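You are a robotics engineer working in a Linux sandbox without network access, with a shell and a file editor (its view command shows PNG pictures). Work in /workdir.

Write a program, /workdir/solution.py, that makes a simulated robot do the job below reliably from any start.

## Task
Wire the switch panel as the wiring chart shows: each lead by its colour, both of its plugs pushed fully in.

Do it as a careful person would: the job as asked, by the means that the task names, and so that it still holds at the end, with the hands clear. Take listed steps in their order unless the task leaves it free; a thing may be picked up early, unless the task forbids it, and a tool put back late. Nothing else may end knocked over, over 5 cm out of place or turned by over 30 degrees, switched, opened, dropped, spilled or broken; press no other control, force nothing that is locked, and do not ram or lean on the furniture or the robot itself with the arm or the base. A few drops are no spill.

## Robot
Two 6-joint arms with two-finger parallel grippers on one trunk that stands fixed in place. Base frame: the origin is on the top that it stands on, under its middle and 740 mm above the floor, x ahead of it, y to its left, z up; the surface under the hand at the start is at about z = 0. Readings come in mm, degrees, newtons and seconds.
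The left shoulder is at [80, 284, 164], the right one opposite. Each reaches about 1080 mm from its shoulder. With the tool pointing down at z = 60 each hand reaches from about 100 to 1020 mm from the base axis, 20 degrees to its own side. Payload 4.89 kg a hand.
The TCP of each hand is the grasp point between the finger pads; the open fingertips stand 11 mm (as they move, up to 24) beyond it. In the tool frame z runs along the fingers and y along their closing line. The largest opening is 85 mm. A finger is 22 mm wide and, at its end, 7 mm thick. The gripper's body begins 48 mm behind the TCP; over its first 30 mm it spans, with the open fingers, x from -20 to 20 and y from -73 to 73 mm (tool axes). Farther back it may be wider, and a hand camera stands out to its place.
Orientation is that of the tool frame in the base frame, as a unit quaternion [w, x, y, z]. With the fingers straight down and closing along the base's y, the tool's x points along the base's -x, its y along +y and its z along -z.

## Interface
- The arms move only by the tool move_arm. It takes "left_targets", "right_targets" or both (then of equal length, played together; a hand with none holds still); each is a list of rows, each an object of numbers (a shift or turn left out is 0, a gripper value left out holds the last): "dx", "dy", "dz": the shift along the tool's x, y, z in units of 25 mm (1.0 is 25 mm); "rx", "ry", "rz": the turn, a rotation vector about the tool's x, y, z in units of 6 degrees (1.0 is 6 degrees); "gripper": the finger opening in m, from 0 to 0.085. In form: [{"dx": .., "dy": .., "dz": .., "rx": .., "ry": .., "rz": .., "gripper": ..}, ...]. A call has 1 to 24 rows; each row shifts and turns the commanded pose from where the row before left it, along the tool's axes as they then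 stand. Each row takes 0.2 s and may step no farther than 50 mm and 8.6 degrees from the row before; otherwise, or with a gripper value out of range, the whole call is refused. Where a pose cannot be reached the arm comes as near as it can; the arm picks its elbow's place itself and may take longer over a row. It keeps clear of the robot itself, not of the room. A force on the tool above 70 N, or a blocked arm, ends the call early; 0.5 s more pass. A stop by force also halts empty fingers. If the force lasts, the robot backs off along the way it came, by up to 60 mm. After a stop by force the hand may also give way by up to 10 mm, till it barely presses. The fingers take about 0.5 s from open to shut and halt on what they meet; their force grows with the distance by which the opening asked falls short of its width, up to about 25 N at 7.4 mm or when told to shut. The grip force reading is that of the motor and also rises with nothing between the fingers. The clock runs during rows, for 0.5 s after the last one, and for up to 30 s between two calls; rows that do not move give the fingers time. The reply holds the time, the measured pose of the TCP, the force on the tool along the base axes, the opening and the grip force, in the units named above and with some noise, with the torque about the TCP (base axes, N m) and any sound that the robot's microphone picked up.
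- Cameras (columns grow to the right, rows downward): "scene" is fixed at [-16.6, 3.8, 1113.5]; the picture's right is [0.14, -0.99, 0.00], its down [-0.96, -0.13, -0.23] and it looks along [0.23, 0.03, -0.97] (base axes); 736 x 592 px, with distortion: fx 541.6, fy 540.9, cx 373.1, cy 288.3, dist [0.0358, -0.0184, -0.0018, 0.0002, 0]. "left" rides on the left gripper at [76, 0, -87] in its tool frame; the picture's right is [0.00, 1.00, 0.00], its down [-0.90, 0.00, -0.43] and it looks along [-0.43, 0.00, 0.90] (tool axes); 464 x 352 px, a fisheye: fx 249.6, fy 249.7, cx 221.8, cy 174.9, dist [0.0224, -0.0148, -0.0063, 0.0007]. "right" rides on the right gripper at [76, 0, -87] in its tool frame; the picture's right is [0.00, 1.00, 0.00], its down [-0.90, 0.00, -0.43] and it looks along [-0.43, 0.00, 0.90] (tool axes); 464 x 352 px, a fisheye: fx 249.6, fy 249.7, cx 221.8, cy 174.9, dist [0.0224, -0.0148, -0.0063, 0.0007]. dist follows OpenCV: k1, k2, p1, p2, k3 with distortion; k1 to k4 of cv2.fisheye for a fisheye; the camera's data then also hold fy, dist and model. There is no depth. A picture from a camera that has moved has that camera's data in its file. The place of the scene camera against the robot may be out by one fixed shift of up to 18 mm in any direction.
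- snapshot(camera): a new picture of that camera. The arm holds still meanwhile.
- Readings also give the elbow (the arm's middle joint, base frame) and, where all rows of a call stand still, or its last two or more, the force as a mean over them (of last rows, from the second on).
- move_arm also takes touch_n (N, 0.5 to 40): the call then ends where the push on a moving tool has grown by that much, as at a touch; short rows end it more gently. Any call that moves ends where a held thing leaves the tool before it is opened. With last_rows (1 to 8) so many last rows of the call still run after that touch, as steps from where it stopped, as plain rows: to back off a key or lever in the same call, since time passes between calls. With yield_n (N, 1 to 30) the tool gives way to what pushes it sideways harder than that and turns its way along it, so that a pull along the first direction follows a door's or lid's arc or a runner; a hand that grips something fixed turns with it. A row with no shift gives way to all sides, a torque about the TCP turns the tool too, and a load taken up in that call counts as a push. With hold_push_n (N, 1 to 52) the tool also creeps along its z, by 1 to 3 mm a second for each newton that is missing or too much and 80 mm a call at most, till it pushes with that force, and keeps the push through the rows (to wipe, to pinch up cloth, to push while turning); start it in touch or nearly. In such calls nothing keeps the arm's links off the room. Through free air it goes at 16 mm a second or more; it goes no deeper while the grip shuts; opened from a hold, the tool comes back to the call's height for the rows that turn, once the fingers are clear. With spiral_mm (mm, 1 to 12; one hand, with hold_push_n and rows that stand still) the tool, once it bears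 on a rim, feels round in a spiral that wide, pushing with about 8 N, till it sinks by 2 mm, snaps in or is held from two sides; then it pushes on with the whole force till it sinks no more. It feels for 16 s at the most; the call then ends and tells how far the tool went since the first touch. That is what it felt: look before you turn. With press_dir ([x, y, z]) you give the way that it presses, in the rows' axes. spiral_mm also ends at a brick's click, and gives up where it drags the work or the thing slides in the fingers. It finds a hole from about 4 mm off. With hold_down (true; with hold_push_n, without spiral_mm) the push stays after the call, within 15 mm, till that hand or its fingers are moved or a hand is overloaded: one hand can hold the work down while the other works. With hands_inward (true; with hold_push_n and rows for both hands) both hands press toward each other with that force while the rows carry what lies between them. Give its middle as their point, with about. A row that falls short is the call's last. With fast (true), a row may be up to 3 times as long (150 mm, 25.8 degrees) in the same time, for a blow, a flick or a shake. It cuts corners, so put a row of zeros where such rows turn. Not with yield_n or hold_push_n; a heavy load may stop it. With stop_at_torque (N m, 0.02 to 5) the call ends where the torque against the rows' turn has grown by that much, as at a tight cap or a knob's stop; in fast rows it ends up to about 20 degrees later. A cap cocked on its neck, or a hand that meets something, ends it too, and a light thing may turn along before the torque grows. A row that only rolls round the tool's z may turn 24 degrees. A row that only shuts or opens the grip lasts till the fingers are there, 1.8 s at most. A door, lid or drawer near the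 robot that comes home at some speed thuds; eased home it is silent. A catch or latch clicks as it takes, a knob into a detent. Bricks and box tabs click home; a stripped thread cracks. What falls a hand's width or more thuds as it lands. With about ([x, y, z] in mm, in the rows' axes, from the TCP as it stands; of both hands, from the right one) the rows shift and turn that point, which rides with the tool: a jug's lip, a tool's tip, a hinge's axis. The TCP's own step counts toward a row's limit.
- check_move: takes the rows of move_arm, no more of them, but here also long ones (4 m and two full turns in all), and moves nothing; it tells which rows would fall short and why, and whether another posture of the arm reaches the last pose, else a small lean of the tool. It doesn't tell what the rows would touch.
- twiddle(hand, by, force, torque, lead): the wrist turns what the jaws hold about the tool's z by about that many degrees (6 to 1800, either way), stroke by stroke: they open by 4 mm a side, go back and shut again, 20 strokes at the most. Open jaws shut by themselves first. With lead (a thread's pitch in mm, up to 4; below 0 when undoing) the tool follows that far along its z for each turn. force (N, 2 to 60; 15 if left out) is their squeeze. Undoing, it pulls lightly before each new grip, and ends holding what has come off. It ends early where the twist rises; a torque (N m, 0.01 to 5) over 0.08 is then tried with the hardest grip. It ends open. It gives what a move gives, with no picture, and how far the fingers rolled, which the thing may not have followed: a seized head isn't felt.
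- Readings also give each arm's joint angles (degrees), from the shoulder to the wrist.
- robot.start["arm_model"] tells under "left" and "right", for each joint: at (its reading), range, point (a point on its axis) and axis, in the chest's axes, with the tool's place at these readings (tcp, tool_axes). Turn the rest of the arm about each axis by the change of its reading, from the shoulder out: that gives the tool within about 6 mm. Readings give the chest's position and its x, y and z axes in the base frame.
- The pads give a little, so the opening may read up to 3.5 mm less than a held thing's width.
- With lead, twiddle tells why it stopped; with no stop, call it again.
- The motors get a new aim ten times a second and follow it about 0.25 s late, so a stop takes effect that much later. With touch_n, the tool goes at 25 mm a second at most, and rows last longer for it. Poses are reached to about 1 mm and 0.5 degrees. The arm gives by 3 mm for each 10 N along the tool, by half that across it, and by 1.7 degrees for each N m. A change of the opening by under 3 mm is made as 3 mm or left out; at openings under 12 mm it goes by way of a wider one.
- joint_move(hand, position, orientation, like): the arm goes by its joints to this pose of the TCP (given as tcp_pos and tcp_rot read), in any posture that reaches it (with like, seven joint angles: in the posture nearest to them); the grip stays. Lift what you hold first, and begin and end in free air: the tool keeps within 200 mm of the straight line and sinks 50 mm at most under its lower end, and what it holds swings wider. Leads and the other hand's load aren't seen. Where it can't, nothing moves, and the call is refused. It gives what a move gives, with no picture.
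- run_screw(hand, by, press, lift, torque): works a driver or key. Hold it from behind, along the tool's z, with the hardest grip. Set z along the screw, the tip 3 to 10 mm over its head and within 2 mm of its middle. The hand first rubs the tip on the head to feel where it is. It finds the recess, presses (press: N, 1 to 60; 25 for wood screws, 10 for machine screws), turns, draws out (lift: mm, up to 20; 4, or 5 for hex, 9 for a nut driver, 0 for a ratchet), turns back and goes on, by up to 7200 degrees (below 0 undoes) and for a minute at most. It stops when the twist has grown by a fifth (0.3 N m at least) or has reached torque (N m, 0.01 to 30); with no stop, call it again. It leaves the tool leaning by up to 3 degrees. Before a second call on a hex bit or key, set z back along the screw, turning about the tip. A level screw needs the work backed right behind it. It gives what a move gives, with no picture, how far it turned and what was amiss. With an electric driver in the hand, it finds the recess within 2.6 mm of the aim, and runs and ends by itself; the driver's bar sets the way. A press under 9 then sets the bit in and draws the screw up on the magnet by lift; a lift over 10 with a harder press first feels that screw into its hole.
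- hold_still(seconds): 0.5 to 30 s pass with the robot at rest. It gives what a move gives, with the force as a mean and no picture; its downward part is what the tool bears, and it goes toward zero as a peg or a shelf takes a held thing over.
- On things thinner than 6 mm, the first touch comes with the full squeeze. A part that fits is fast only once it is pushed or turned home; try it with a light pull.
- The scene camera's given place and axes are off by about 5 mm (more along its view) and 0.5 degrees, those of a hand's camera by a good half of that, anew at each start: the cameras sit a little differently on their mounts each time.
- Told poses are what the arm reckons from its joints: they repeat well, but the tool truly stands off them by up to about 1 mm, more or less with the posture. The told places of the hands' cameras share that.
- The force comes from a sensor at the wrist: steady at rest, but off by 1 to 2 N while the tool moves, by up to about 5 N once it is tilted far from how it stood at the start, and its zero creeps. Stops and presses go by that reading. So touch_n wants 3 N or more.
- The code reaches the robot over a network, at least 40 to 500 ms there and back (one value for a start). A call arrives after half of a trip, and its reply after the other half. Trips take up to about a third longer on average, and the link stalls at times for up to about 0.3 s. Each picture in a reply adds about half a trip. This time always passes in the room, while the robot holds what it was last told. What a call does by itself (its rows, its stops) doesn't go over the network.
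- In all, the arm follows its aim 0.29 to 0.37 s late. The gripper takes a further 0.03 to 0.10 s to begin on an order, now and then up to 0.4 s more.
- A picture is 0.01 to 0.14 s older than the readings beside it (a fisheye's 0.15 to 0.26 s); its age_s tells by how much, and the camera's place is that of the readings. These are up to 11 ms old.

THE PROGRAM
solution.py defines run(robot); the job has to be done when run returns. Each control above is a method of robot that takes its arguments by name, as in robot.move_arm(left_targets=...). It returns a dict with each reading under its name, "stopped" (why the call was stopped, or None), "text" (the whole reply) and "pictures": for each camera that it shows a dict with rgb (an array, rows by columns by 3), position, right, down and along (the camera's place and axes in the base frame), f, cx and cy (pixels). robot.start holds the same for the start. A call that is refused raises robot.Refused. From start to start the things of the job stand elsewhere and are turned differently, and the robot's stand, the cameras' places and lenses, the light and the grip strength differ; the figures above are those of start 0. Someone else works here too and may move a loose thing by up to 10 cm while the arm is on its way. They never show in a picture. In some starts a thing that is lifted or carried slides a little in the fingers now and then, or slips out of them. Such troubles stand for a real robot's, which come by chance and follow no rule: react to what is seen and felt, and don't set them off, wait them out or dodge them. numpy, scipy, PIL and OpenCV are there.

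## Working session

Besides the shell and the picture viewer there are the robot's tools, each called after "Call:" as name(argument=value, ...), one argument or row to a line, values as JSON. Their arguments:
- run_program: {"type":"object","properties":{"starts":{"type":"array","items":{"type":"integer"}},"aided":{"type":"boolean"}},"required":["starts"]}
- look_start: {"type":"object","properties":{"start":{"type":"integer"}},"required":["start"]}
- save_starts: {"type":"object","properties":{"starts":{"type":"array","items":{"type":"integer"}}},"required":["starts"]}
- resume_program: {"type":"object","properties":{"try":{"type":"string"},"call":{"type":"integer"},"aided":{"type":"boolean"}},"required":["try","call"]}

Start 0 reads:
time_s: 0.0
left_tcp_pos: [580.1, 362.2, 266.1]
left_tcp_rot: [0.0, 0.0, 1.0, 0.0]
left_ft_force: [0.0, 0.0, 0.0]
left_wrist_torque: [0.0, 0.0, 0.0]
left_gripper_width: 85.2
left_gripper_force: 0.1
left_joint angles: [-8.5, 3.0, 0.0, 98.8, 101.8, 90.0, -8.5]
left_elbow: [82.9, 416.0, 588.0]
right_tcp_pos: [535.6, -166.0, 281.9]
right_tcp_rot: [0.0, 0.0, 1.0, 0.0]
right_ft_force: [0.0, 0.0, 0.0]
right_wrist_torque: [0.0, 0.0, 0.0]
right_gripper_width: 85.2
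right_gripper_force: 0.0
right_joint angles: [13.7, 4.8, 0.0, 94.5, 99.3, 90.0, 13.7]
right_elbow: [93.1, -404.9, 588.0]
chest position: [-0.2, 0.1, 164.0]
chest axes: [[1.0, 0.0, 0.0], [0.0, 1.0, 0.0], [0.0, 0.0, 1.0]]
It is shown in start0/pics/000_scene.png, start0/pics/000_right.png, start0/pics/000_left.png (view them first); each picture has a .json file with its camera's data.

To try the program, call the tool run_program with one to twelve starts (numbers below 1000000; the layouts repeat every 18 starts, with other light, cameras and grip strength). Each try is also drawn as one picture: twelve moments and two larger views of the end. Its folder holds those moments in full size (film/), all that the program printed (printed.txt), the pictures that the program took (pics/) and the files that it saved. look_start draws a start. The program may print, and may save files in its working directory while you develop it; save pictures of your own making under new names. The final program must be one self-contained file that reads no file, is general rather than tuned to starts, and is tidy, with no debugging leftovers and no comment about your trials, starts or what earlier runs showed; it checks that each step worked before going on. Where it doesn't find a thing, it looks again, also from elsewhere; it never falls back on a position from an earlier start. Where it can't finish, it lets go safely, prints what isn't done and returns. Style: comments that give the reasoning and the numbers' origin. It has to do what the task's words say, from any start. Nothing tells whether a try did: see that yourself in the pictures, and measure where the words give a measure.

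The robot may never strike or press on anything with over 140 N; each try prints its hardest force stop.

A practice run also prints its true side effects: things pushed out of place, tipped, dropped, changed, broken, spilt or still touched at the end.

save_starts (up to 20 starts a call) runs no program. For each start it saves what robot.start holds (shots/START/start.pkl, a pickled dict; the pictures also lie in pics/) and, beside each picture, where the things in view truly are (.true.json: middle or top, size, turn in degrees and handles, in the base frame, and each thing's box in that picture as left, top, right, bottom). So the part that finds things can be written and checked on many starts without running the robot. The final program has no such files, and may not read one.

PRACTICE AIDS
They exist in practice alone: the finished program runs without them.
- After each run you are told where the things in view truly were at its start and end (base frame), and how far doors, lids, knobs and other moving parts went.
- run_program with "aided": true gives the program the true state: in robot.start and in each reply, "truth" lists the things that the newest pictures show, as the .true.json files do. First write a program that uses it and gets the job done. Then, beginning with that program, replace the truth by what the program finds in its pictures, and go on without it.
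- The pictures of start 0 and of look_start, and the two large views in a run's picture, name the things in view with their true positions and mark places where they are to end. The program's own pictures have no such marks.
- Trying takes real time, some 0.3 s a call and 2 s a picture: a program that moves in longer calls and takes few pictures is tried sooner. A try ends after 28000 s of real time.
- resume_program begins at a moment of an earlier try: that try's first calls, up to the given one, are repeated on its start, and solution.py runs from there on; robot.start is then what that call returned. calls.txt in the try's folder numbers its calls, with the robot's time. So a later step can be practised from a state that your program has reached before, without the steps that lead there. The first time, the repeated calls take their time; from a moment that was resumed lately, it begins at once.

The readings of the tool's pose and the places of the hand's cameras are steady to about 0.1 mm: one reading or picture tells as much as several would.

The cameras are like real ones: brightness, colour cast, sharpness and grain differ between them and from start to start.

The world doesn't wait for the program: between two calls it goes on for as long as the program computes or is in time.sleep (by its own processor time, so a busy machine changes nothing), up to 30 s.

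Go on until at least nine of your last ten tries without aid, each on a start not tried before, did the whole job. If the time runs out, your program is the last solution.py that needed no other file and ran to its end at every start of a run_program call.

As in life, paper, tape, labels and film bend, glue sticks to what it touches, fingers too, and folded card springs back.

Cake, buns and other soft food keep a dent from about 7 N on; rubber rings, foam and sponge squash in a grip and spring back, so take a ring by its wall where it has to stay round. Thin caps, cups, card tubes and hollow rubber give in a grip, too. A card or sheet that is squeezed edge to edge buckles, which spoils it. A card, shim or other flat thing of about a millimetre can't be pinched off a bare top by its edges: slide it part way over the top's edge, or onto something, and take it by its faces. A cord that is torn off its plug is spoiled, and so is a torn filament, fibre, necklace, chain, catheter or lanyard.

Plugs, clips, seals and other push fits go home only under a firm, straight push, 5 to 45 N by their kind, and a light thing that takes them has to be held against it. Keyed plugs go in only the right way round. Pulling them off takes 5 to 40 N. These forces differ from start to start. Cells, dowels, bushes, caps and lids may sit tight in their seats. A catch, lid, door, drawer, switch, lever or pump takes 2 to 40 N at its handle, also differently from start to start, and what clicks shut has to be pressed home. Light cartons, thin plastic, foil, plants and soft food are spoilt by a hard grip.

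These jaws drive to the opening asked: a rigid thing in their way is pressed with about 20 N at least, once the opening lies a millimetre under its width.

```bash
cd /workdir; ls -laR . | head -50; cat start0/pics/*.json; nproc; free -g; python3 -c "import cv2, scipy, numpy; print(cv2.__version__, scipy.__version__, numpy.__version__)"
```

```text
.:
total 16
drwxr-xr-x  4 agent agent 4096 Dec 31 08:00 .
drwxr-xr-x 22 root  root  4096 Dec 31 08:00 ..
drwxr-xr-x  2 agent agent 4096 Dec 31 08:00 pics
drwxr-xr-x  3 agent agent 4096 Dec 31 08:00 start0

./pics:
total 8
drwxr-xr-x 2 agent agent 4096 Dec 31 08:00 .
drwxr-xr-x 4 agent agent 4096 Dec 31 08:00 ..

./start0:
total 12
drwxr-xr-x 3 agent agent 4096 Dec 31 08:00 .
drwxr-xr-x 4 agent agent 4096 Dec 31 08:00 ..
drwxr-xr-x 2 agent agent 4096 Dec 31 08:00 pics

./start0/pics:
total 1116
drwxr-xr-x 2 agent agent   4096 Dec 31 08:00 .
drwxr-xr-x 3 agent agent   4096 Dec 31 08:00 ..
-rw-r--r-- 1 agent agent    269 Jan  1  1970 000_left.json
-rw-r--r-- 1 agent agent 229356 Jan  1  1970 000_left.png
-rw-r--r-- 1 agent agent    266 Jan  1  1970 000_right.json
-rw-r--r-- 1 agent agent 252348 Jan  1  1970 000_right.png
-rw-r--r-- 1 agent agent    273 Jan  1  1970 000_scene.json
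-rw-r--r-- 1 agent agent 635672 Jan  1  1970 000_scene.png
{"position": [503.7, 362.3, 352.7], "right": [-0.0006, 1.0, 0.0006], "down": [0.9024, 0.0004, 0.4309], "along": [0.4309, 0.0009, -0.9024], "f": 249.6, "cx": 221.8, "cy": 174.9, "fy": 249.7, "dist": [0.0224, -0.0148, -0.0063, 0.0007], "model": "fisheye", "age_s": 0.201}{"position": [459.6, -166.0, 367.5], "right": [-0.0007, 1.0, 0.0006], "down": [0.9023, 0.0003, 0.431], "along": [0.431, 0.0009, -0.9023], "f": 249.6, "cx": 221.8, "cy": 174.9, "fy": 249.7, "dist": [0.0224, -0.0148, -0.0063, 0.0007], "model": "fisheye", "age_s": 0.2}{"position": [-16.6, 3.8, 1113.5], "right": [0.1379, -0.9905, 0.0], "down": [-0.9639, -0.1342, -0.2299], "along": [0.2277, 0.0317, -0.9732], "f": 541.6, "cx": 373.1, "cy": 288.3, "fy": 540.9, "dist": [0.0358, -0.0184, -0.0018, 0.0002, 0], "model": "radial", "age_s": 0.081}2
               total        used        free      shared  buff/cache   available
Mem:               3           0           3           0           0           3
Swap:              0           0           0
4.12.0 1.16.1 2.3.5
```

View /workdir/start0/pics/000_scene.png

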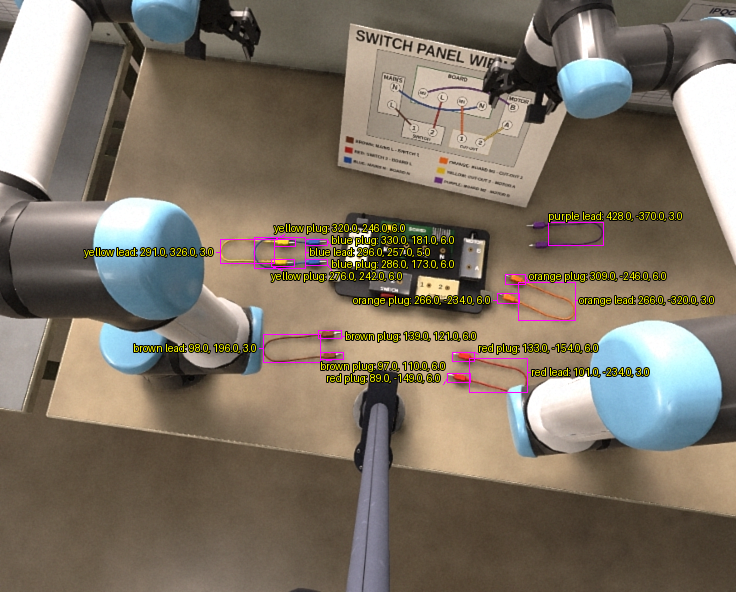

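View /workdir/start0/pics/000_right.png

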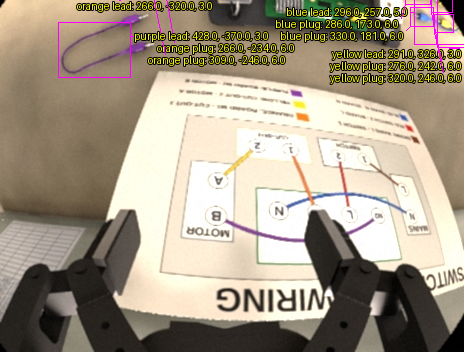

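View /workdir/start0/pics/000_left.png

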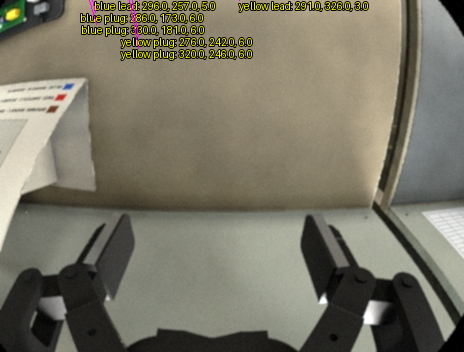

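Call:
save_starts(
  starts=[0,1,2,3,4,5,6,7,8,9,10,11,12,13,14,15,16,17],
)

```text
shots/0: start.pkl, pics/000_scene.true.json, pics/000_right.true.json, pics/000_left.true.json
shots/1: start.pkl, pics/000_scene.true.json, pics/000_right.true.json, pics/000_left.true.json
shots/2: start.pkl, pics/000_scene.true.json, pics/000_right.true.json, pics/000_left.true.json
shots/3: start.pkl, pics/000_scene.true.json, pics/000_right.true.json, pics/000_left.true.json
shots/4: start.pkl, pics/000_scene.true.json, pics/000_right.true.json, pics/000_left.true.json
shots/5: start.pkl, pics/000_scene.true.json, pics/000_right.true.json, pics/000_left.true.json
shots/6: start.pkl, pics/000_scene.true.json, pics/000_right.true.json, pics/000_left.true.json
shots/7: start.pkl, pics/000_scene.true.json, pics/000_right.true.json, pics/000_left.true.json
shots/8: start.pkl, pics/000_scene.true.json, pics/000_right.true.json, pics/000_left.true.json
shots/9: start.pkl, pics/000_scene.true.json, pics/000_right.true.json, pics/000_left.true.json
shots/10: start.pkl, pics/000_scene.true.json, pics/000_right.true.json, pics/000_left.true.json
shots/11: start.pkl, pics/000_scene.true.json, pics/000_right.true.json, pics/000_left.true.json
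shots/12: start.pkl, pics/000_scene.true.json, pics/000_right.true.json, pics/000_left.true.json
shots/13: start.pkl, pics/000_scene.true.json, pics/000_right.true.json, pics/000_left.true.json
shots/14: start.pkl, pics/000_scene.true.json, pics/000_right.true.json, pics/000_left.true.json
shots/15: start.pkl, pics/000_scene.true.json, pics/000_right.true.json, pics/000_left.true.json
shots/16: start.pkl, pics/000_scene.true.json, pics/000_right.true.json, pics/000_left.true.json
shots/17: start.pkl, pics/000_scene.true.json, pics/000_right.true.json, pics/000_left.true.json
```

```bash
cd /workdir; ls -R shots/0; cat shots/0/pics/000_scene.true.json; echo; python3 -c "
import pickle
s=pickle.load(open('shots/0/start.pkl','rb'))
for k,v in s.items():
    if k=='pictures':
        for c,p in v.items(): print(c,{a:(b if a!='rgb' else b.shape) for a,b in p.items()})
    else: print(k,repr(v))
"; which gcc g++; pip list 2>/dev/null
```

```text
shots/0:
pics
start.pkl

shots/0/pics:
000_left.json
000_left.png
000_left.true.json
000_right.json
000_right.png
000_right.true.json
000_scene.json
000_scene.png
000_scene.true.json
{"time_s": 0.0, "things": [{"name": "brown lead", "centre": [98.0, 196.0, 3.0], "corners": [[92.0, 130.0, 6.0], [134.0, 141.0, 6.0], [102.0, 246.0, 2.0], [75.0, 239.0, 2.0]], "top_z": 6.0, "box": [263, 334, 320, 362]}, {"name": "brown plug", "centre": [97.0, 110.0, 6.0], "size": [12.0, 12.0, 46.0], "yaw": -73.0, "tilt": 90, "foot_top_z": [0.0, 12.0], "box": [320, 352, 343, 359]}, {"name": "brown plug", "centre": [139.0, 121.0, 6.0], "size": [12.0, 12.0, 46.0], "yaw": -81.0, "tilt": 90, "foot_top_z": [0.0, 12.0], "box": [318, 330, 341, 338]}, {"name": "red lead", "centre": [101.0, -234.0, 3.0], "corners": [[111.0, -283.0, 2.0], [130.0, -175.0, 6.0], [87.0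, -170.0, 6.0], [80.0, -278.0, 2.0]], "top_z": 6.0, "box": [469, 358, 527, 392]}, {"name": "red plug", "centre": [89.0, -149.0, 6.0], "size": [12.0, 12.0, 46.0], "yaw": -97.0, "tilt": 90, "foot_top_z": [0.0, 12.0], "box": [447, 373, 470, 382]}, {"name": "red plug", "centre": [133.0, -154.0, 6.0], "size": [12.0, 12.0, 46.0], "yaw": -95.0, "tilt": 90, "foot_top_z": [0.0, 12.0], "box": [452, 352, 474, 361]}, {"name": "blue lead", "centre": [296.0, 257.0, 5.0], "corners": [[283.0, 194.0, 6.0], [326.0, 201.0, 6.0], [313.0, 298.0, 8.0], [267.0, 292.0, 6.0]], "top_z": 8.0, "box": [254, 237, 305, 268]}, {"name": "blue plug", "centre": [286.0, 173.0, 6.0], "size": [12.0, 12.0, 46.0], "yaw": -161.0, "tilt": 90, "foot_top_z": [0.0, 12.0], "box": [305, 259, 327, 265]}, {"name": "blue plug", "centre": [330.0, 181.0, 6.0], "size": [12.0, 12.0, 46.0], "yaw": 1.0, "tilt": 90, "foot_top_z": [0.0, 12.0], "box": [305, 239, 327, 245]}, {"name": "orange lead", "centre": [266.0, -320.0, 3.0], "corners": [[269.0, -371.0, 2.0], [303.0, -266.0, 6.0], [261.0, -254.0, 6.0], [241.0, -363.0, 2.0]], "top_z": 6.0, "box": [518, 282, 575, 320]}, {"name": "orange plug", "centre": [266.0, -234.0, 6.0], "size": [12.0, 12.0, 46.0], "yaw": -111.0, "tilt": 90, "foot_top_z": [0.0, 12.0], "box": [497, 293, 519, 303]}, {"name": "orange plug", "centre": [309.0, -246.0, 6.0], "size": [12.0, 12.0, 46.0], "yaw": -107.0, "tilt": 90, "foot_top_z": [0.0, 12.0], "box": [505, 274, 525, 284]}, {"name": "yellow lead", "centre": [291.0, 326.0, 3.0], "corners": [[274.0, 263.0, 6.0], [318.0, 266.0, 6.0], [302.0, 372.0, 2.0], [268.0, 370.0, 2.0]], "top_z": 6.0, "box": [220, 239, 274, 263]}, {"name": "yellow plug", "centre": [276.0, 242.0, 6.0], "size": [12.0, 12.0, 46.0], "yaw": -80.0, "tilt": 90, "foot_top_z": [0.0, 12.0], "box":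 [271, 259, 294, 266]}, {"name": "yellow plug", "centre": [320.0, 246.0, 6.0], "size": [12.0, 12.0, 46.0], "yaw": -137.0, "tilt": 90, "foot_top_z": [0.0, 12.0], "box": [274, 239, 295, 246]}, {"name": "purple lead", "centre": [428.0, -370.0, 3.0], "corners": [[425.0, -420.0, 2.0], [454.0, -414.0, 2.0], [437.0, -305.0, 6.0], [394.0, -313.0, 6.0]], "top_z": 6.0, "box": [548, 222, 603, 245]}]}
stopped None
text 'time_s: 0.0\nleft_tcp_pos: [580.1, 362.2, 266.1]\nleft_tcp_rot: [0.0, 0.0, 1.0, 0.0]\nleft_ft_force: [0.0, 0.0, 0.0]\nleft_wrist_torque: [0.0, 0.0, 0.0]\nleft_gripper_width: 85.2\nleft_gripper_force: 0.1\nleft_joint angles: [-8.5, 3.0, 0.0, 98.8, 101.8, 90.0, -8.5]\nleft_elbow: [82.9, 416.0, 588.0]\nright_tcp_pos: [535.6, -166.0, 281.9]\nright_tcp_rot: [0.0, 0.0, 1.0, 0.0]\nright_ft_force: [0.0, 0.0, 0.0]\nright_wrist_torque: [0.0, 0.0, 0.0]\nright_gripper_width: 85.2\nright_gripper_force: 0.0\nright_joint angles: [13.7, 4.8, 0.0, 94.5, 99.3, 90.0, 13.7]\nright_elbow: [93.1, -404.9, 588.0]\nchest position: [-0.2, 0.1, 164.0]\nchest axes: [[1.0, 0.0, 0.0], [0.0, 1.0, 0.0], [0.0, 0.0, 1.0]]'
time_s 0.0
left_tcp_pos [580.1, 362.2, 266.1]
left_tcp_rot [0.0, 0.0, 1.0, 0.0]
left_ft_force [0.0, 0.0, 0.0]
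left_wrist_torque [0.0, 0.0, 0.0]
left_gripper_width 85.2
left_gripper_force 0.1
left_joint angles [-8.5, 3.0, 0.0, 98.8, 101.8, 90.0, -8.5]
left_elbow [82.9, 416.0, 588.0]
right_tcp_pos [535.6, -166.0, 281.9]
right_tcp_rot [0.0, 0.0, 1.0, 0.0]
right_ft_force [0.0, 0.0, 0.0]
right_wrist_torque [0.0, 0.0, 0.0]
right_gripper_width 85.2
right_gripper_force 0.0
right_joint angles [13.7, 4.8, 0.0, 94.5, 99.3, 90.0, 13.7]
right_elbow [93.1, -404.9, 588.0]
chest position [-0.2, 0.1, 164.0]
chest axes [[1.0, 0.0, 0.0], [0.0, 1.0, 0.0], [0.0, 0.0, 1.0]]
scene {'position': array([ -16.6,    3.8, 1113.5]), 'right': array([ 0.1379, -0.9905,  0.    ]), 'down': array([-0.9639, -0.1342, -0.2299]), 'along': array([ 0.2277,  0.0317, -0.9732]), 'f': 541.6, 'cx': 373.1, 'cy': 288.3, 'fy': 540.9, 'dist': array([ 0.0358, -0.0184, -0.0018,  0.0002,  0.    ]), 'model': 'radial', 'age_s': 0.081, 'rgb': (592, 736, 3)}
right {'position': array([ 459.6, -166. ,  367.5]), 'right': array([-7.e-04,  1.e+00,  6.e-04]), 'down': array([9.023e-01, 3.000e-04, 4.310e-01]), 'along': array([ 4.310e-01,  9.000e-04, -9.023e-01]), 'f': 249.6, 'cx': 221.8, 'cy': 174.9, 'fy': 249.7, 'dist': array([ 0.0224, -0.0148, -0.0063,  0.0007]), 'model': 'fisheye', 'age_s': 0.2, 'rgb': (352, 464, 3)}
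left {'position': array([503.7, 362.3, 352.7]), 'right': array([-6.e-04,  1.e+00,  6.e-04]), 'down': array([9.024e-01, 4.000e-04, 4.309e-01]), 'along': array([ 4.309e-01,  9.000e-04, -9.024e-01]), 'f': 249.6, 'cx': 221.8, 'cy': 174.9, 'fy': 249.7, 'dist': array([ 0.0224, -0.0148, -0.0063,  0.0007]), 'model': 'fisheye', 'age_s': 0.201, 'rgb': (352, 464, 3)}
arm_model {'left': {'at': [-8.48, 3.01, 0.0, 98.81, 101.82, 89.99, -8.46], 'range': [[-170.0, 170.0], [-95.0, 112.0], [0.0, 0.0], [2.0, 164.0], [-66.0, 273.0], [-170.0, 170.0], [-175.0, 175.0]], 'point': [[60.0, 420.0, 0.0], [80.4, 283.5, 0.0], [80.4, 283.5, 0.0], [83.1, 416.4, 424.4], [462.6, 473.0, 344.2], [481.3, 347.3, 344.2], [580.2, 362.1, 244.2]], 'axis': [[0.0, 0.0, -1.0], [-0.1475, 0.9891, 0.0], [0.0, 0.0, 0.0], [-0.1475, 0.9891, 0.0], [0.1475, -0.9891, 0.0], [0.9891, 0.1475, 0.0], [0.0, 0.0001, 1.0]], 'slides': [False, False, False, False, False, False, False], 'tcp': [580.2, 362.1, 102.1], 'tool_axes': [[-1.0, -0.0003, 0.0], [-0.0003, 1.0, -0.0001], [0.0, -0.0001, -1.0]]}, 'right': {'at': [13.74, 4.77, 0.0, 94.53, 99.31, 90.01, 13.7], 'range': [[-170.0, 170.0], [-95.0, 112.0], [0.0, 0.0], [2.0, 164.0], [-66.0, 273.0], [-170.0, 170.0], [-175.0, 175.0]], 'point': [[60.0, -420.0, 0.0], [27.2, -285.9, 0.0], [27.2, -285.9, 0.0], [92.6, -404.8, 423.6], [468.4, -313.0, 360.3], [438.3, -189.6, 360.3], [535.5, -165.9, 260.3]], 'axis': [[0.0, 0.0, 1.0], [-0.2374, 0.9714, 0.0], [0.0, 0.0, 0.0], [-0.2374, 0.9714, 0.0], [0.2374, -0.9714, 0.0], [-0.9714, -0.2374, -0.0003], [0.0004, -0.0001, -1.0]], 'slides': [False, False, False, False, False, False, False], 'tcp': [535.5, -165.9, 118.3], 'tool_axes': [[-1.0, -0.0006, -0.0004], [-0.0006, 1.0, -0.0001], [0.0004, -0.0001, -1.0]]}}which: no gcc in (/usr/local/sbin:/usr/local/bin:/usr/sbin:/usr/bin:/sbin:/bin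)
which: no g++ in (/usr/local/sbin:/usr/local/bin:/usr/sbin:/usr/bin:/sbin:/bin)
```

```bash
cd /workdir; mkdir -p v; python3 -c "
import pickle,cv2,numpy as np
ims=[]
for i in range(18):
    s=pickle.load(open(f'shots/{i}/start.pkl','rb'))
    p=s['pictures']['scene']
    print(i,p['rgb'].shape,p['position'],p['along'],p['f'],s['pictures']['left']['rgb'].shape,s['pictures']['left']['f'],s['pictures']['left']['model'],s['left_tcp_pos'],s['right_tcp_pos'],s['chest position'])
    ims.append(cv2.resize(p['rgb'][:,:,::-1],(736,592)))
for k in range(3):
    cv2.imwrite(f'v/m{k}.png',np.vstack([np.hstack(ims[k*6+j*3:k*6+j*3+3]) for j in range(2)]))
"
```

```text
0 (592, 736, 3) [ -16.6    3.8 1113.5] [ 0.2277  0.0317 -0.9732] 541.6 (352, 464, 3) 249.6 fisheye [580.1, 362.2, 266.1] [535.6, -166.0, 281.9] [-0.2, 0.1, 164.0]
1 (592, 736, 3) [  47.8 -723.3  774. ] [ 0.195   0.7215 -0.6644] 633.6 (352, 464, 3) 249.6 fisheye [608.7, 448.8, 281.6] [526.7, -191.6, 286.1] [0.0, -0.1, 164.1]
2 (592, 736, 3) [  64.8 -800.1  466.1] [ 0.3064  0.8548 -0.4188] 743.7 (352, 464, 3) 249.6 fisheye [499.5, 334.8, 316.0] [552.7, -94.9, 291.7] [0.1, -0.1, 163.9]
3 (592, 736, 3) [-108.9   -4.1 1035.5] [ 0.4311  0.106  -0.896 ] 748.3 (352, 464, 3) 249.6 fisheye [468.4, 427.7, 349.8] [599.7, -51.9, 265.8] [-0.1, 0.1, 163.9]
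4 (592, 736, 3) [ -17.5 -724.2  643.2] [ 0.2845  0.7481 -0.5995] 780.8 (352, 464, 3) 249.6 fisheye [556.8, 337.3, 304.3] [552.9, -96.9, 309.8] [-0.0, -0.1, 164.0]
5 (592, 736, 3) [  59.   106.2 1096. ] [ 0.2489 -0.1206 -0.961 ] 506.4 (352, 464, 3) 249.6 fisheye [689.7, 324.7, 268.9] [632.7, -349.7, 282.1] [-0.1, 0.1, 164.0]
6 (592, 736, 3) [-76.9 662.9 642. ] [ 0.4638 -0.6255 -0.6274] 802.6 (352, 464, 3) 249.6 fisheye [490.6, 272.4, 347.2] [532.9, -174.2, 264.2] [-0.0, -0.0, 164.0]
7 (592, 736, 3) [ 89.  688.7 675.5] [ 0.2439 -0.682  -0.6894] 687.8 (352, 464, 3) 249.6 fisheye [532.7, 284.9, 299.4] [552.6, -95.1, 259.2] [-0.0, -0.0, 164.2]
8 (592, 736, 3) [ -27.  -807.7  454. ] [ 0.3336  0.8545 -0.3982] 752.3 (352, 464, 3) 249.6 fisheye [533.8, 284.2, 312.9] [546.8, -126.0, 357.1] [0.0, -0.1, 164.0]
9 (592, 736, 3) [ -67.1   38.  1067. ] [ 0.357  -0.0513 -0.9327] 632.9 (352, 464, 3) 249.6 fisheye [650.5, 319.6, 308.1] [539.9, -152.0, 267.9] [-0.1, 0.3, 164.0]
10 (592, 736, 3) [  83.8 -824.7  607.9] [ 0.2699  0.7957 -0.5423] 581.2 (352, 464, 3) 249.6 fisheye [621.7, 231.6, 318.7] [647.0, -322.2, 300.2] [0.1, 0.0, 164.0]
11 (592, 736, 3) [ -24.     4.7 1141.8] [ 0.2483  0.1094 -0.9625] 462.4 (352, 464, 3) 249.6 fisheye [571.1, 552.0, 322.3] [560.4, -22.1, 265.8] [0.1, 0.1, 164.1]
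12 (592, 736, 3) [ -56.7 -102.5 1081.2] [ 0.2935  0.2416 -0.9249] 490.8 (352, 464, 3) 249.6 fisheye [560.7, 530.3, 296.7] [473.1, -37.9, 296.6] [0.1, -0.0, 164.1]
13 (592, 736, 3) [ -49.9 -746.6  530. ] [ 0.3795  0.8005 -0.4639] 687.9 (352, 464, 3) 249.6 fisheye [493.0, 267.6, 357.7] [566.9, -208.1, 344.0] [0.2, 0.0, 163.9]
14 (592, 736, 3) [-89.7  -9.6 823.4] [ 0.4304 -0.059  -0.9007] 332.6 (352, 464, 3) 249.6 fisheye [605.5, 383.8, 270.9] [542.1, -142.7, 343.0] [0.0, 0.0, 164.0]
15 (592, 736, 3) [ -49.6   20.5 1060.2] [ 0.3007  0.022  -0.9535] 614.5 (352, 464, 3) 249.6 fisheye [457.7, 324.0, 301.9] [551.1, -104.4, 324.0] [0.1, 0.0, 164.1]
16 (592, 736, 3) [  30.6  169.2 1055.8] [ 0.2981 -0.2245 -0.9277] 552.8 (352, 464, 3) 249.6 fisheye [526.4, 316.0, 354.0] [571.5, -247.2, 294.5] [-0.1, -0.0, 164.0]
17 (592, 736, 3) [   7.   -60.2 1147.6] [ 0.2234  0.1109 -0.9684] 478.0 (352, 464, 3) 249.6 fisheye [592.0, 388.0, 315.7] [540.8, -149.9, 351.5] [-0.0, 0.0, 164.0]
```

View /workdir/v/m0.png

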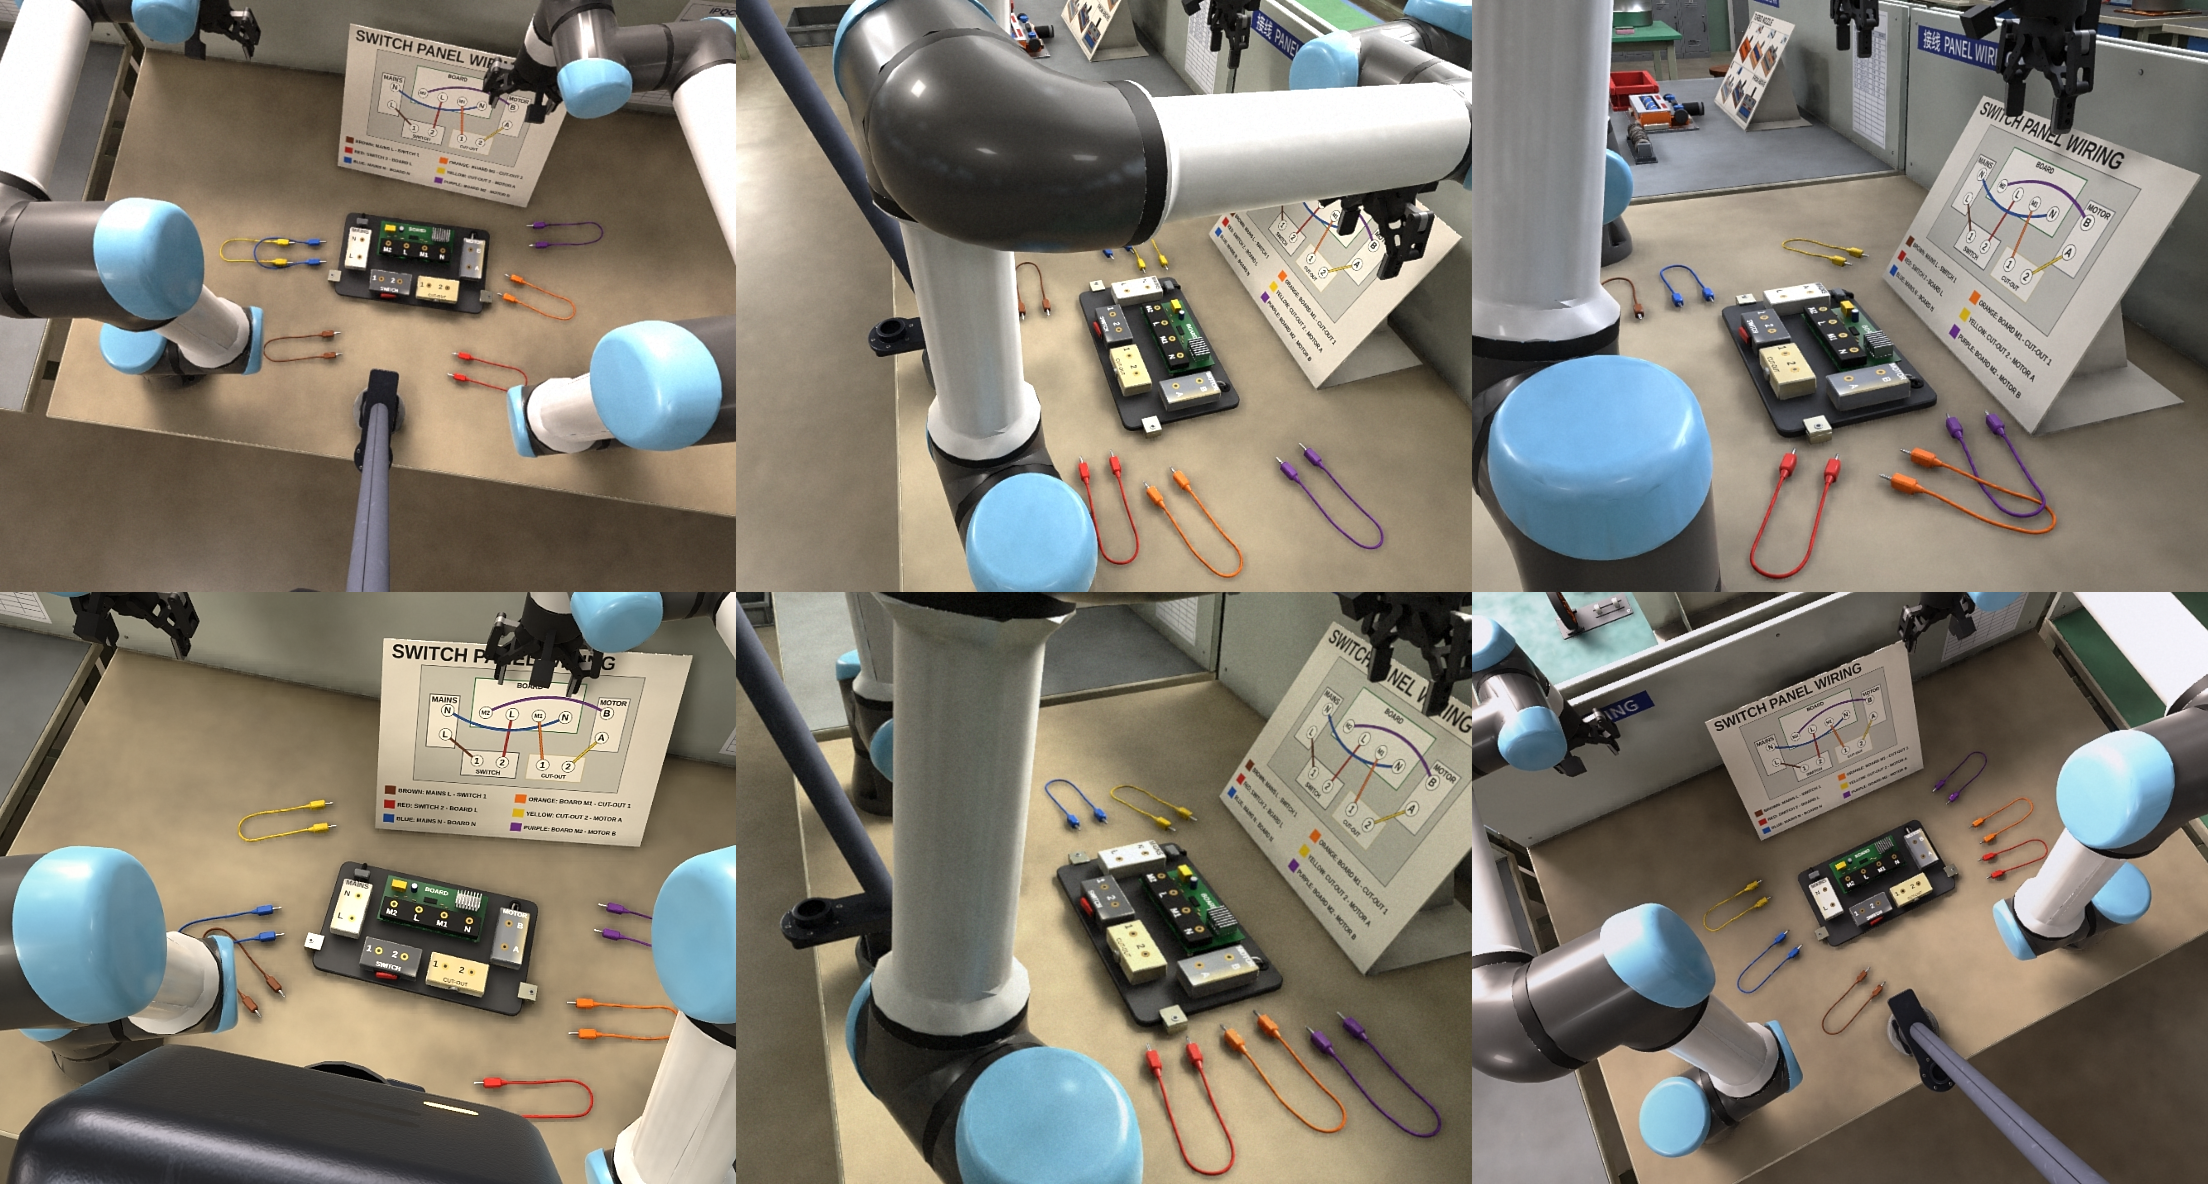

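View /workdir/v/m1.png

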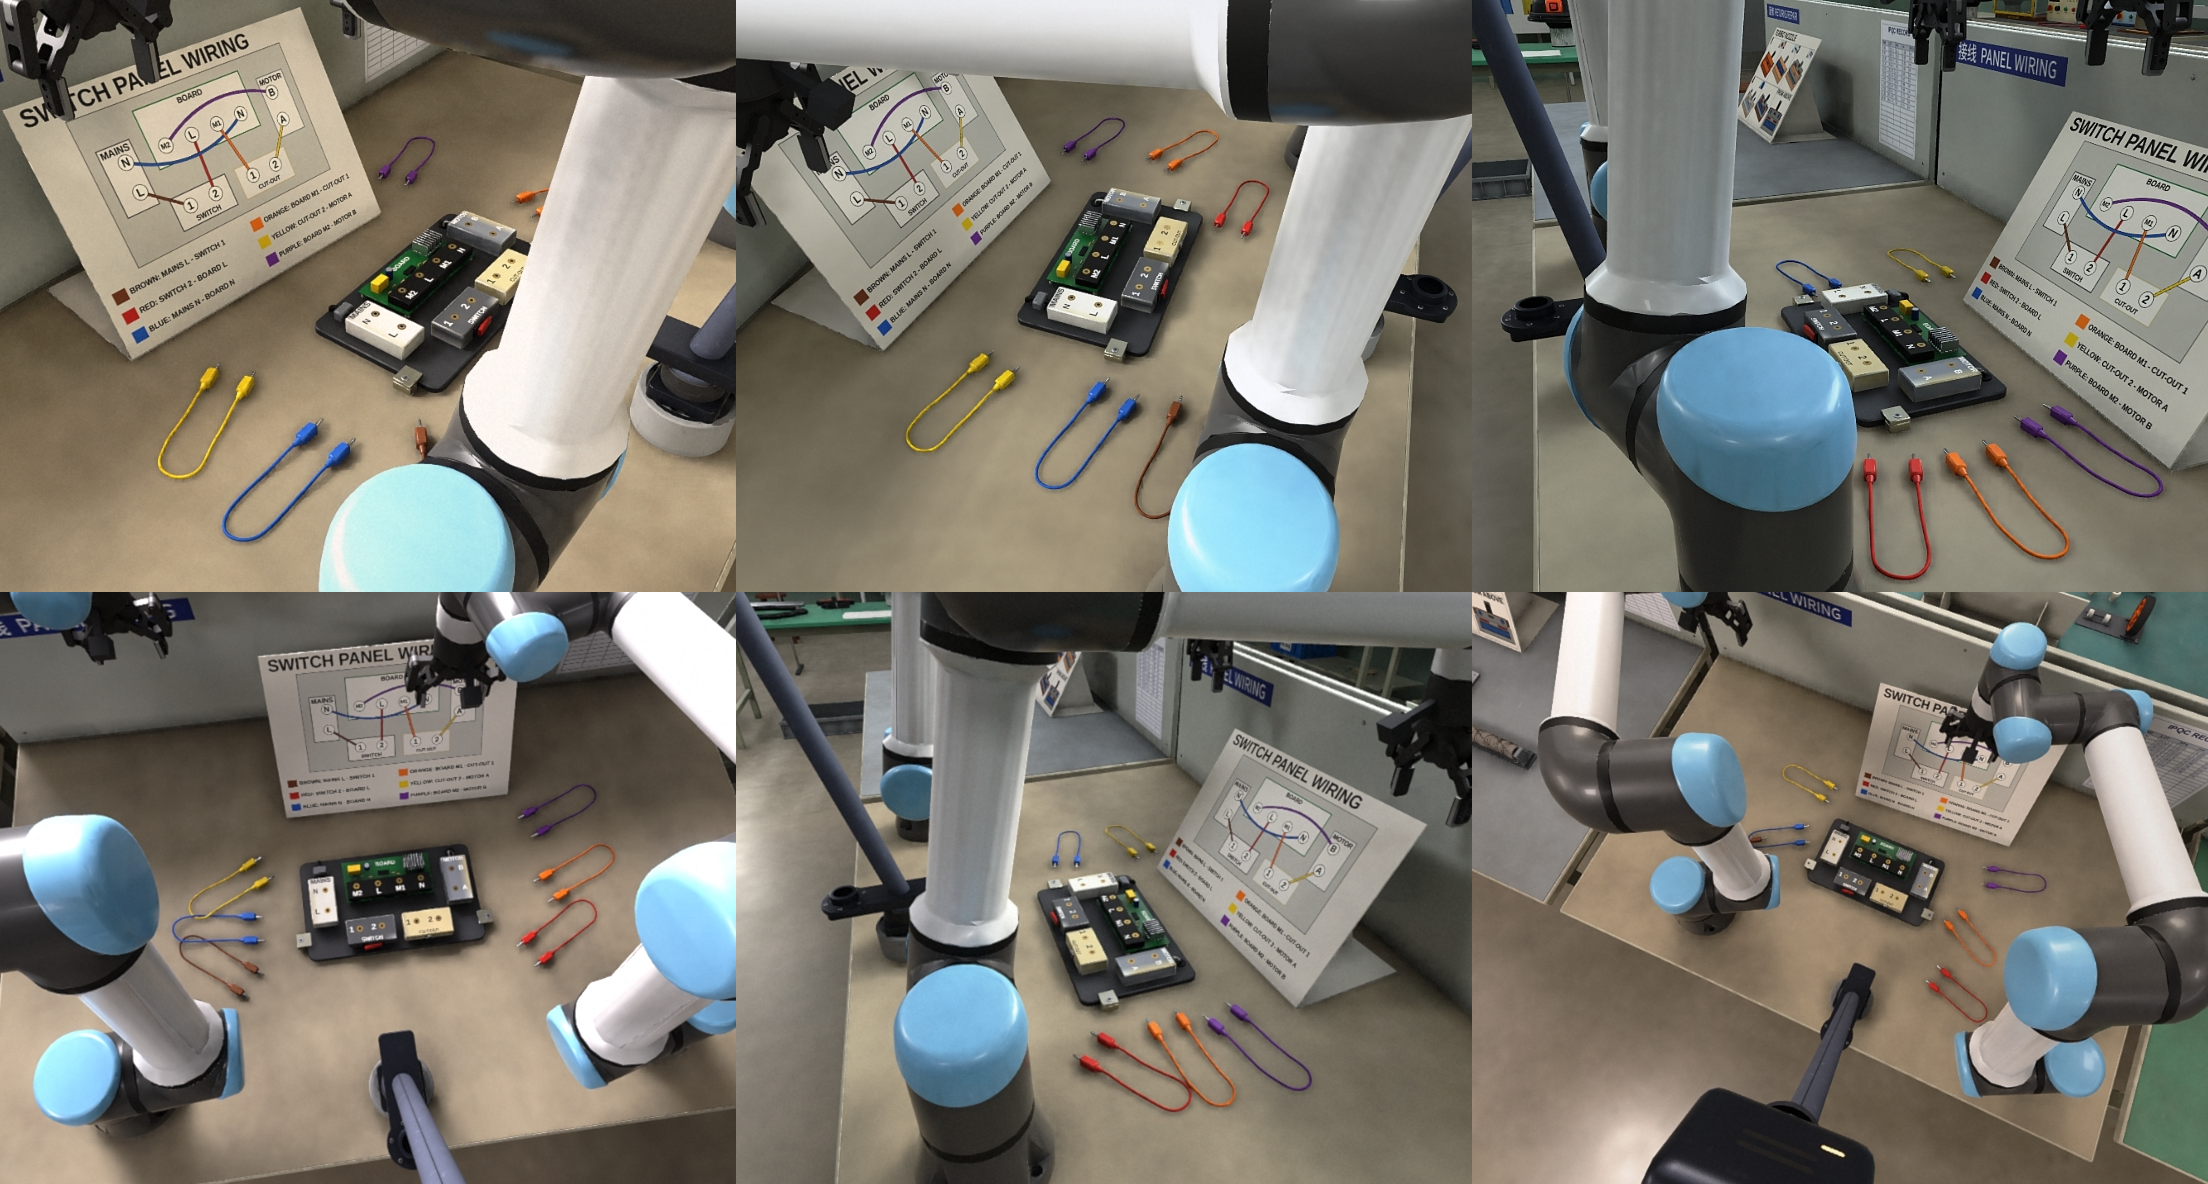

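View /workdir/v/m2.png

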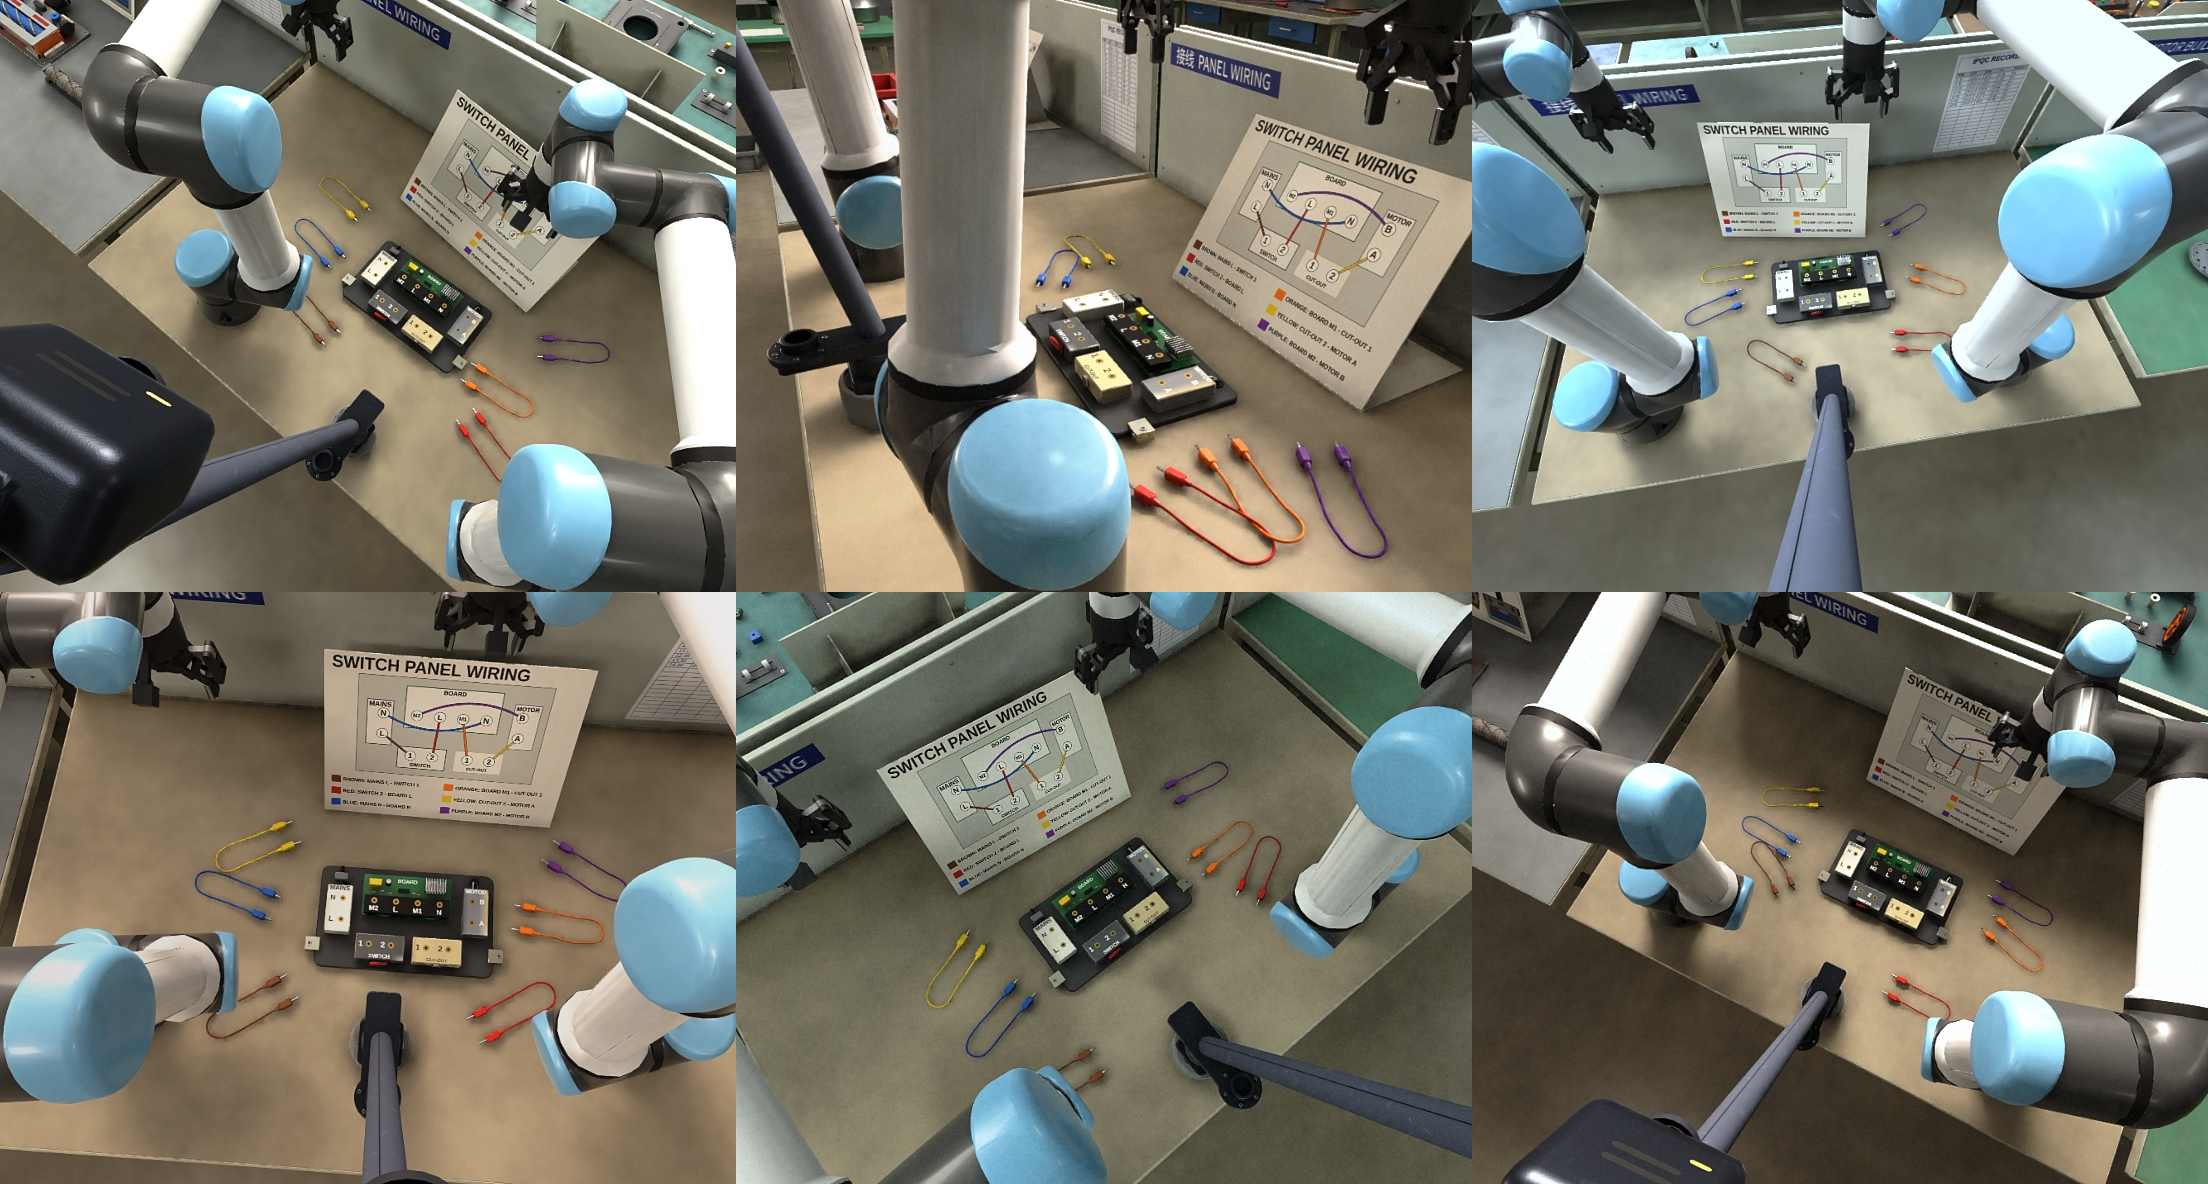

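```bash
cd /workdir; python3 -c "
import pickle,cv2,numpy as np,json
def crop(i,x0,y0,x1,y1,s):
    p=pickle.load(open(f'shots/{i}/start.pkl','rb'))['pictures']['scene']['rgb'][:,:,::-1]
    return cv2.resize(p[y0:y1,x0:x1],None,fx=s,fy=s,interpolation=cv2.INTER_CUBIC)
cv2.imwrite('v/a.png',np.vstack([np.hstack([crop(3,295,255,555,435,3),crop(2,235,265,495,445,3)]),np.hstack([crop(6,140,350,400,530,3),crop(13,380,410,640,590,3)])]))
for i in range(18):
    t=json.load(open(f'shots/{i}/pics/000_scene.true.json'))['things']
    print(i,' '.join(f\"{x['name'][:3]}{[int(v) for v in x['centre']]}\" for x in t if 'lead' not in x['name']))
"
```

```text
0 bro[97, 110, 6] bro[139, 121, 6] red[89, -149, 6] red[133, -154, 6] blu[286, 173, 6] blu[330, 181, 6] ora[266, -234, 6] ora[309, -246, 6] yel[276, 242, 6] yel[320, 246, 6]
1 bro[119, 107, 6] bro[163, 106, 6] red[149, -232, 6] red[193, -233, 6] blu[308, 226, 6] blu[351, 235, 6] ora[230, -292, 6] ora[272, -279, 6] yel[359, 171, 6] yel[403, 171, 6]
2 bro[118, 157, 6] red[219, -229, 6] red[256, -252, 6] blu[173, 173, 6] blu[217, 176, 6] ora[309, -294, 6] ora[343, -266, 6] yel[437, 225, 6] yel[475, 247, 6] pur[398, -231, 6]
3 bro[146, 240, 6] bro[183, 216, 6] red[80, -122, 6] red[122, -110, 6] blu[255, 248, 6] blu[296, 265, 6] ora[222, -227, 6] ora[265, -218, 6] yel[457, 222, 6] yel[497, 239, 6]
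4 bro[164, 115, 6] red[219, -231, 6] red[263, -237, 6] blu[287, 227, 6] blu[330, 230, 6] ora[310, -234, 6] ora[354, -228, 6] yel[412, 174, 6] yel[453, 188, 6] pur[395, -269, 6]
5 bro[102, 24, 6] bro[143, 39, 6] red[210, -324, 6] red[254, -328, 6] blu[252, 147, 6] blu[294, 160, 6] ora[291, -353, 6] ora[335, -349, 6] yel[384, 164, 6] yel[428, 167, 6]
6 bro[170, 158, 6] bro[205, 186, 6] red[214, -290, 6] red[252, -268, 6] blu[258, 252, 6] blu[302, 251, 6] ora[300, -269, 6] ora[341, -285, 6] yel[402, 240, 6] yel[444, 254, 6]
7 bro[166, 191, 6] red[154, -173, 6] red[198, -178, 6] blu[219, 206, 6] blu[261, 194, 6] ora[307, -302, 6] ora[347, -322, 6] yel[374, 216, 6] yel[416, 203, 6] pur[454, -281, 6]
8 bro[108, 141, 6] bro[151, 130, 6] red[204, -255, 6] red[245, -271, 6] blu[286, 172, 6] blu[329, 178, 6] ora[285, -276, 6] ora[329, -277, 6] yel[467, 160, 6] yel[511, 161, 6]
9 bro[190, 247, 6] bro[225, 220, 6] red[174, -275, 6] red[212, -254, 6] blu[275, 218, 6] blu[319, 218, 6] ora[283, -328, 6] ora[324, -311, 6] yel[381, 192, 6] yel[420, 211, 6]
10 red[201, -334, 6] red[233, -304, 6] blu[285, 172, 6] blu[326, 157, 6] ora[303, -308, 6] ora[347, -305, 6] yel[445, 151, 6] yel[488, 157, 6] pur[386, -328, 6] pur[428, -315, 6] wir[586, -116, 133]
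11 bro[232, 359, 6] bro[269, 383, 6] red[107, -163, 6] red[149, -177, 6] blu[307, 276, 6] blu[345, 297, 6] ora[260, -144, 6] ora[298, -166, 6] yel[442, 279, 6] yel[486, 273, 6]
12 bro[108, 189, 6] bro[152, 182, 6] red[149, -176, 6] red[191, -189, 6] blu[261, 303, 6] blu[305, 295, 6] ora[235, -135, 6] ora[279, -131, 6] yel[401, 336, 6] yel[445, 329, 6]
13 bro[148, 179, 6] bro[186, 202, 6] red[217, -278, 6] red[259, -268, 6] blu[290, 231, 6] blu[326, 207, 6] ora[308, -258, 6] ora[351, -259, 6] yel[387, 260, 6] yel[431, 257, 6]
14 bro[80, 96, 6] bro[116, 70, 6] red[110, -182, 6] red[154, -189, 6] blu[289, 217, 6] blu[331, 230, 6] ora[297, -263, 6] ora[335, -286, 6] yel[371, 183, 6] yel[415, 182, 6]
15 bro[56, 162, 6] bro[92, 186, 6] red[25, -184, 6] red[63, -162, 6] blu[205, 227, 6] blu[247, 213, 6] ora[211, -240, 6] ora[255, -246, 6] yel[340, 189, 6] yel[379, 209, 6]
16 bro[76, 171, 6] bro[120, 166, 6] red[149, -297, 6] red[188, -277, 6] blu[260, 196, 6] blu[303, 206, 6] ora[255, -254, 6] ora[299, -253, 6] yel[398, 210, 6] yel[439, 226, 6]
17 bro[177, 221, 6] bro[212, 195, 6] red[74, -141, 6] red[118, -143, 6] blu[270, 248, 6] blu[314, 243, 6] ora[306, -288, 6] ora[348, -302, 6] yel[418, 236, 6] yel[458, 254, 6]
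```

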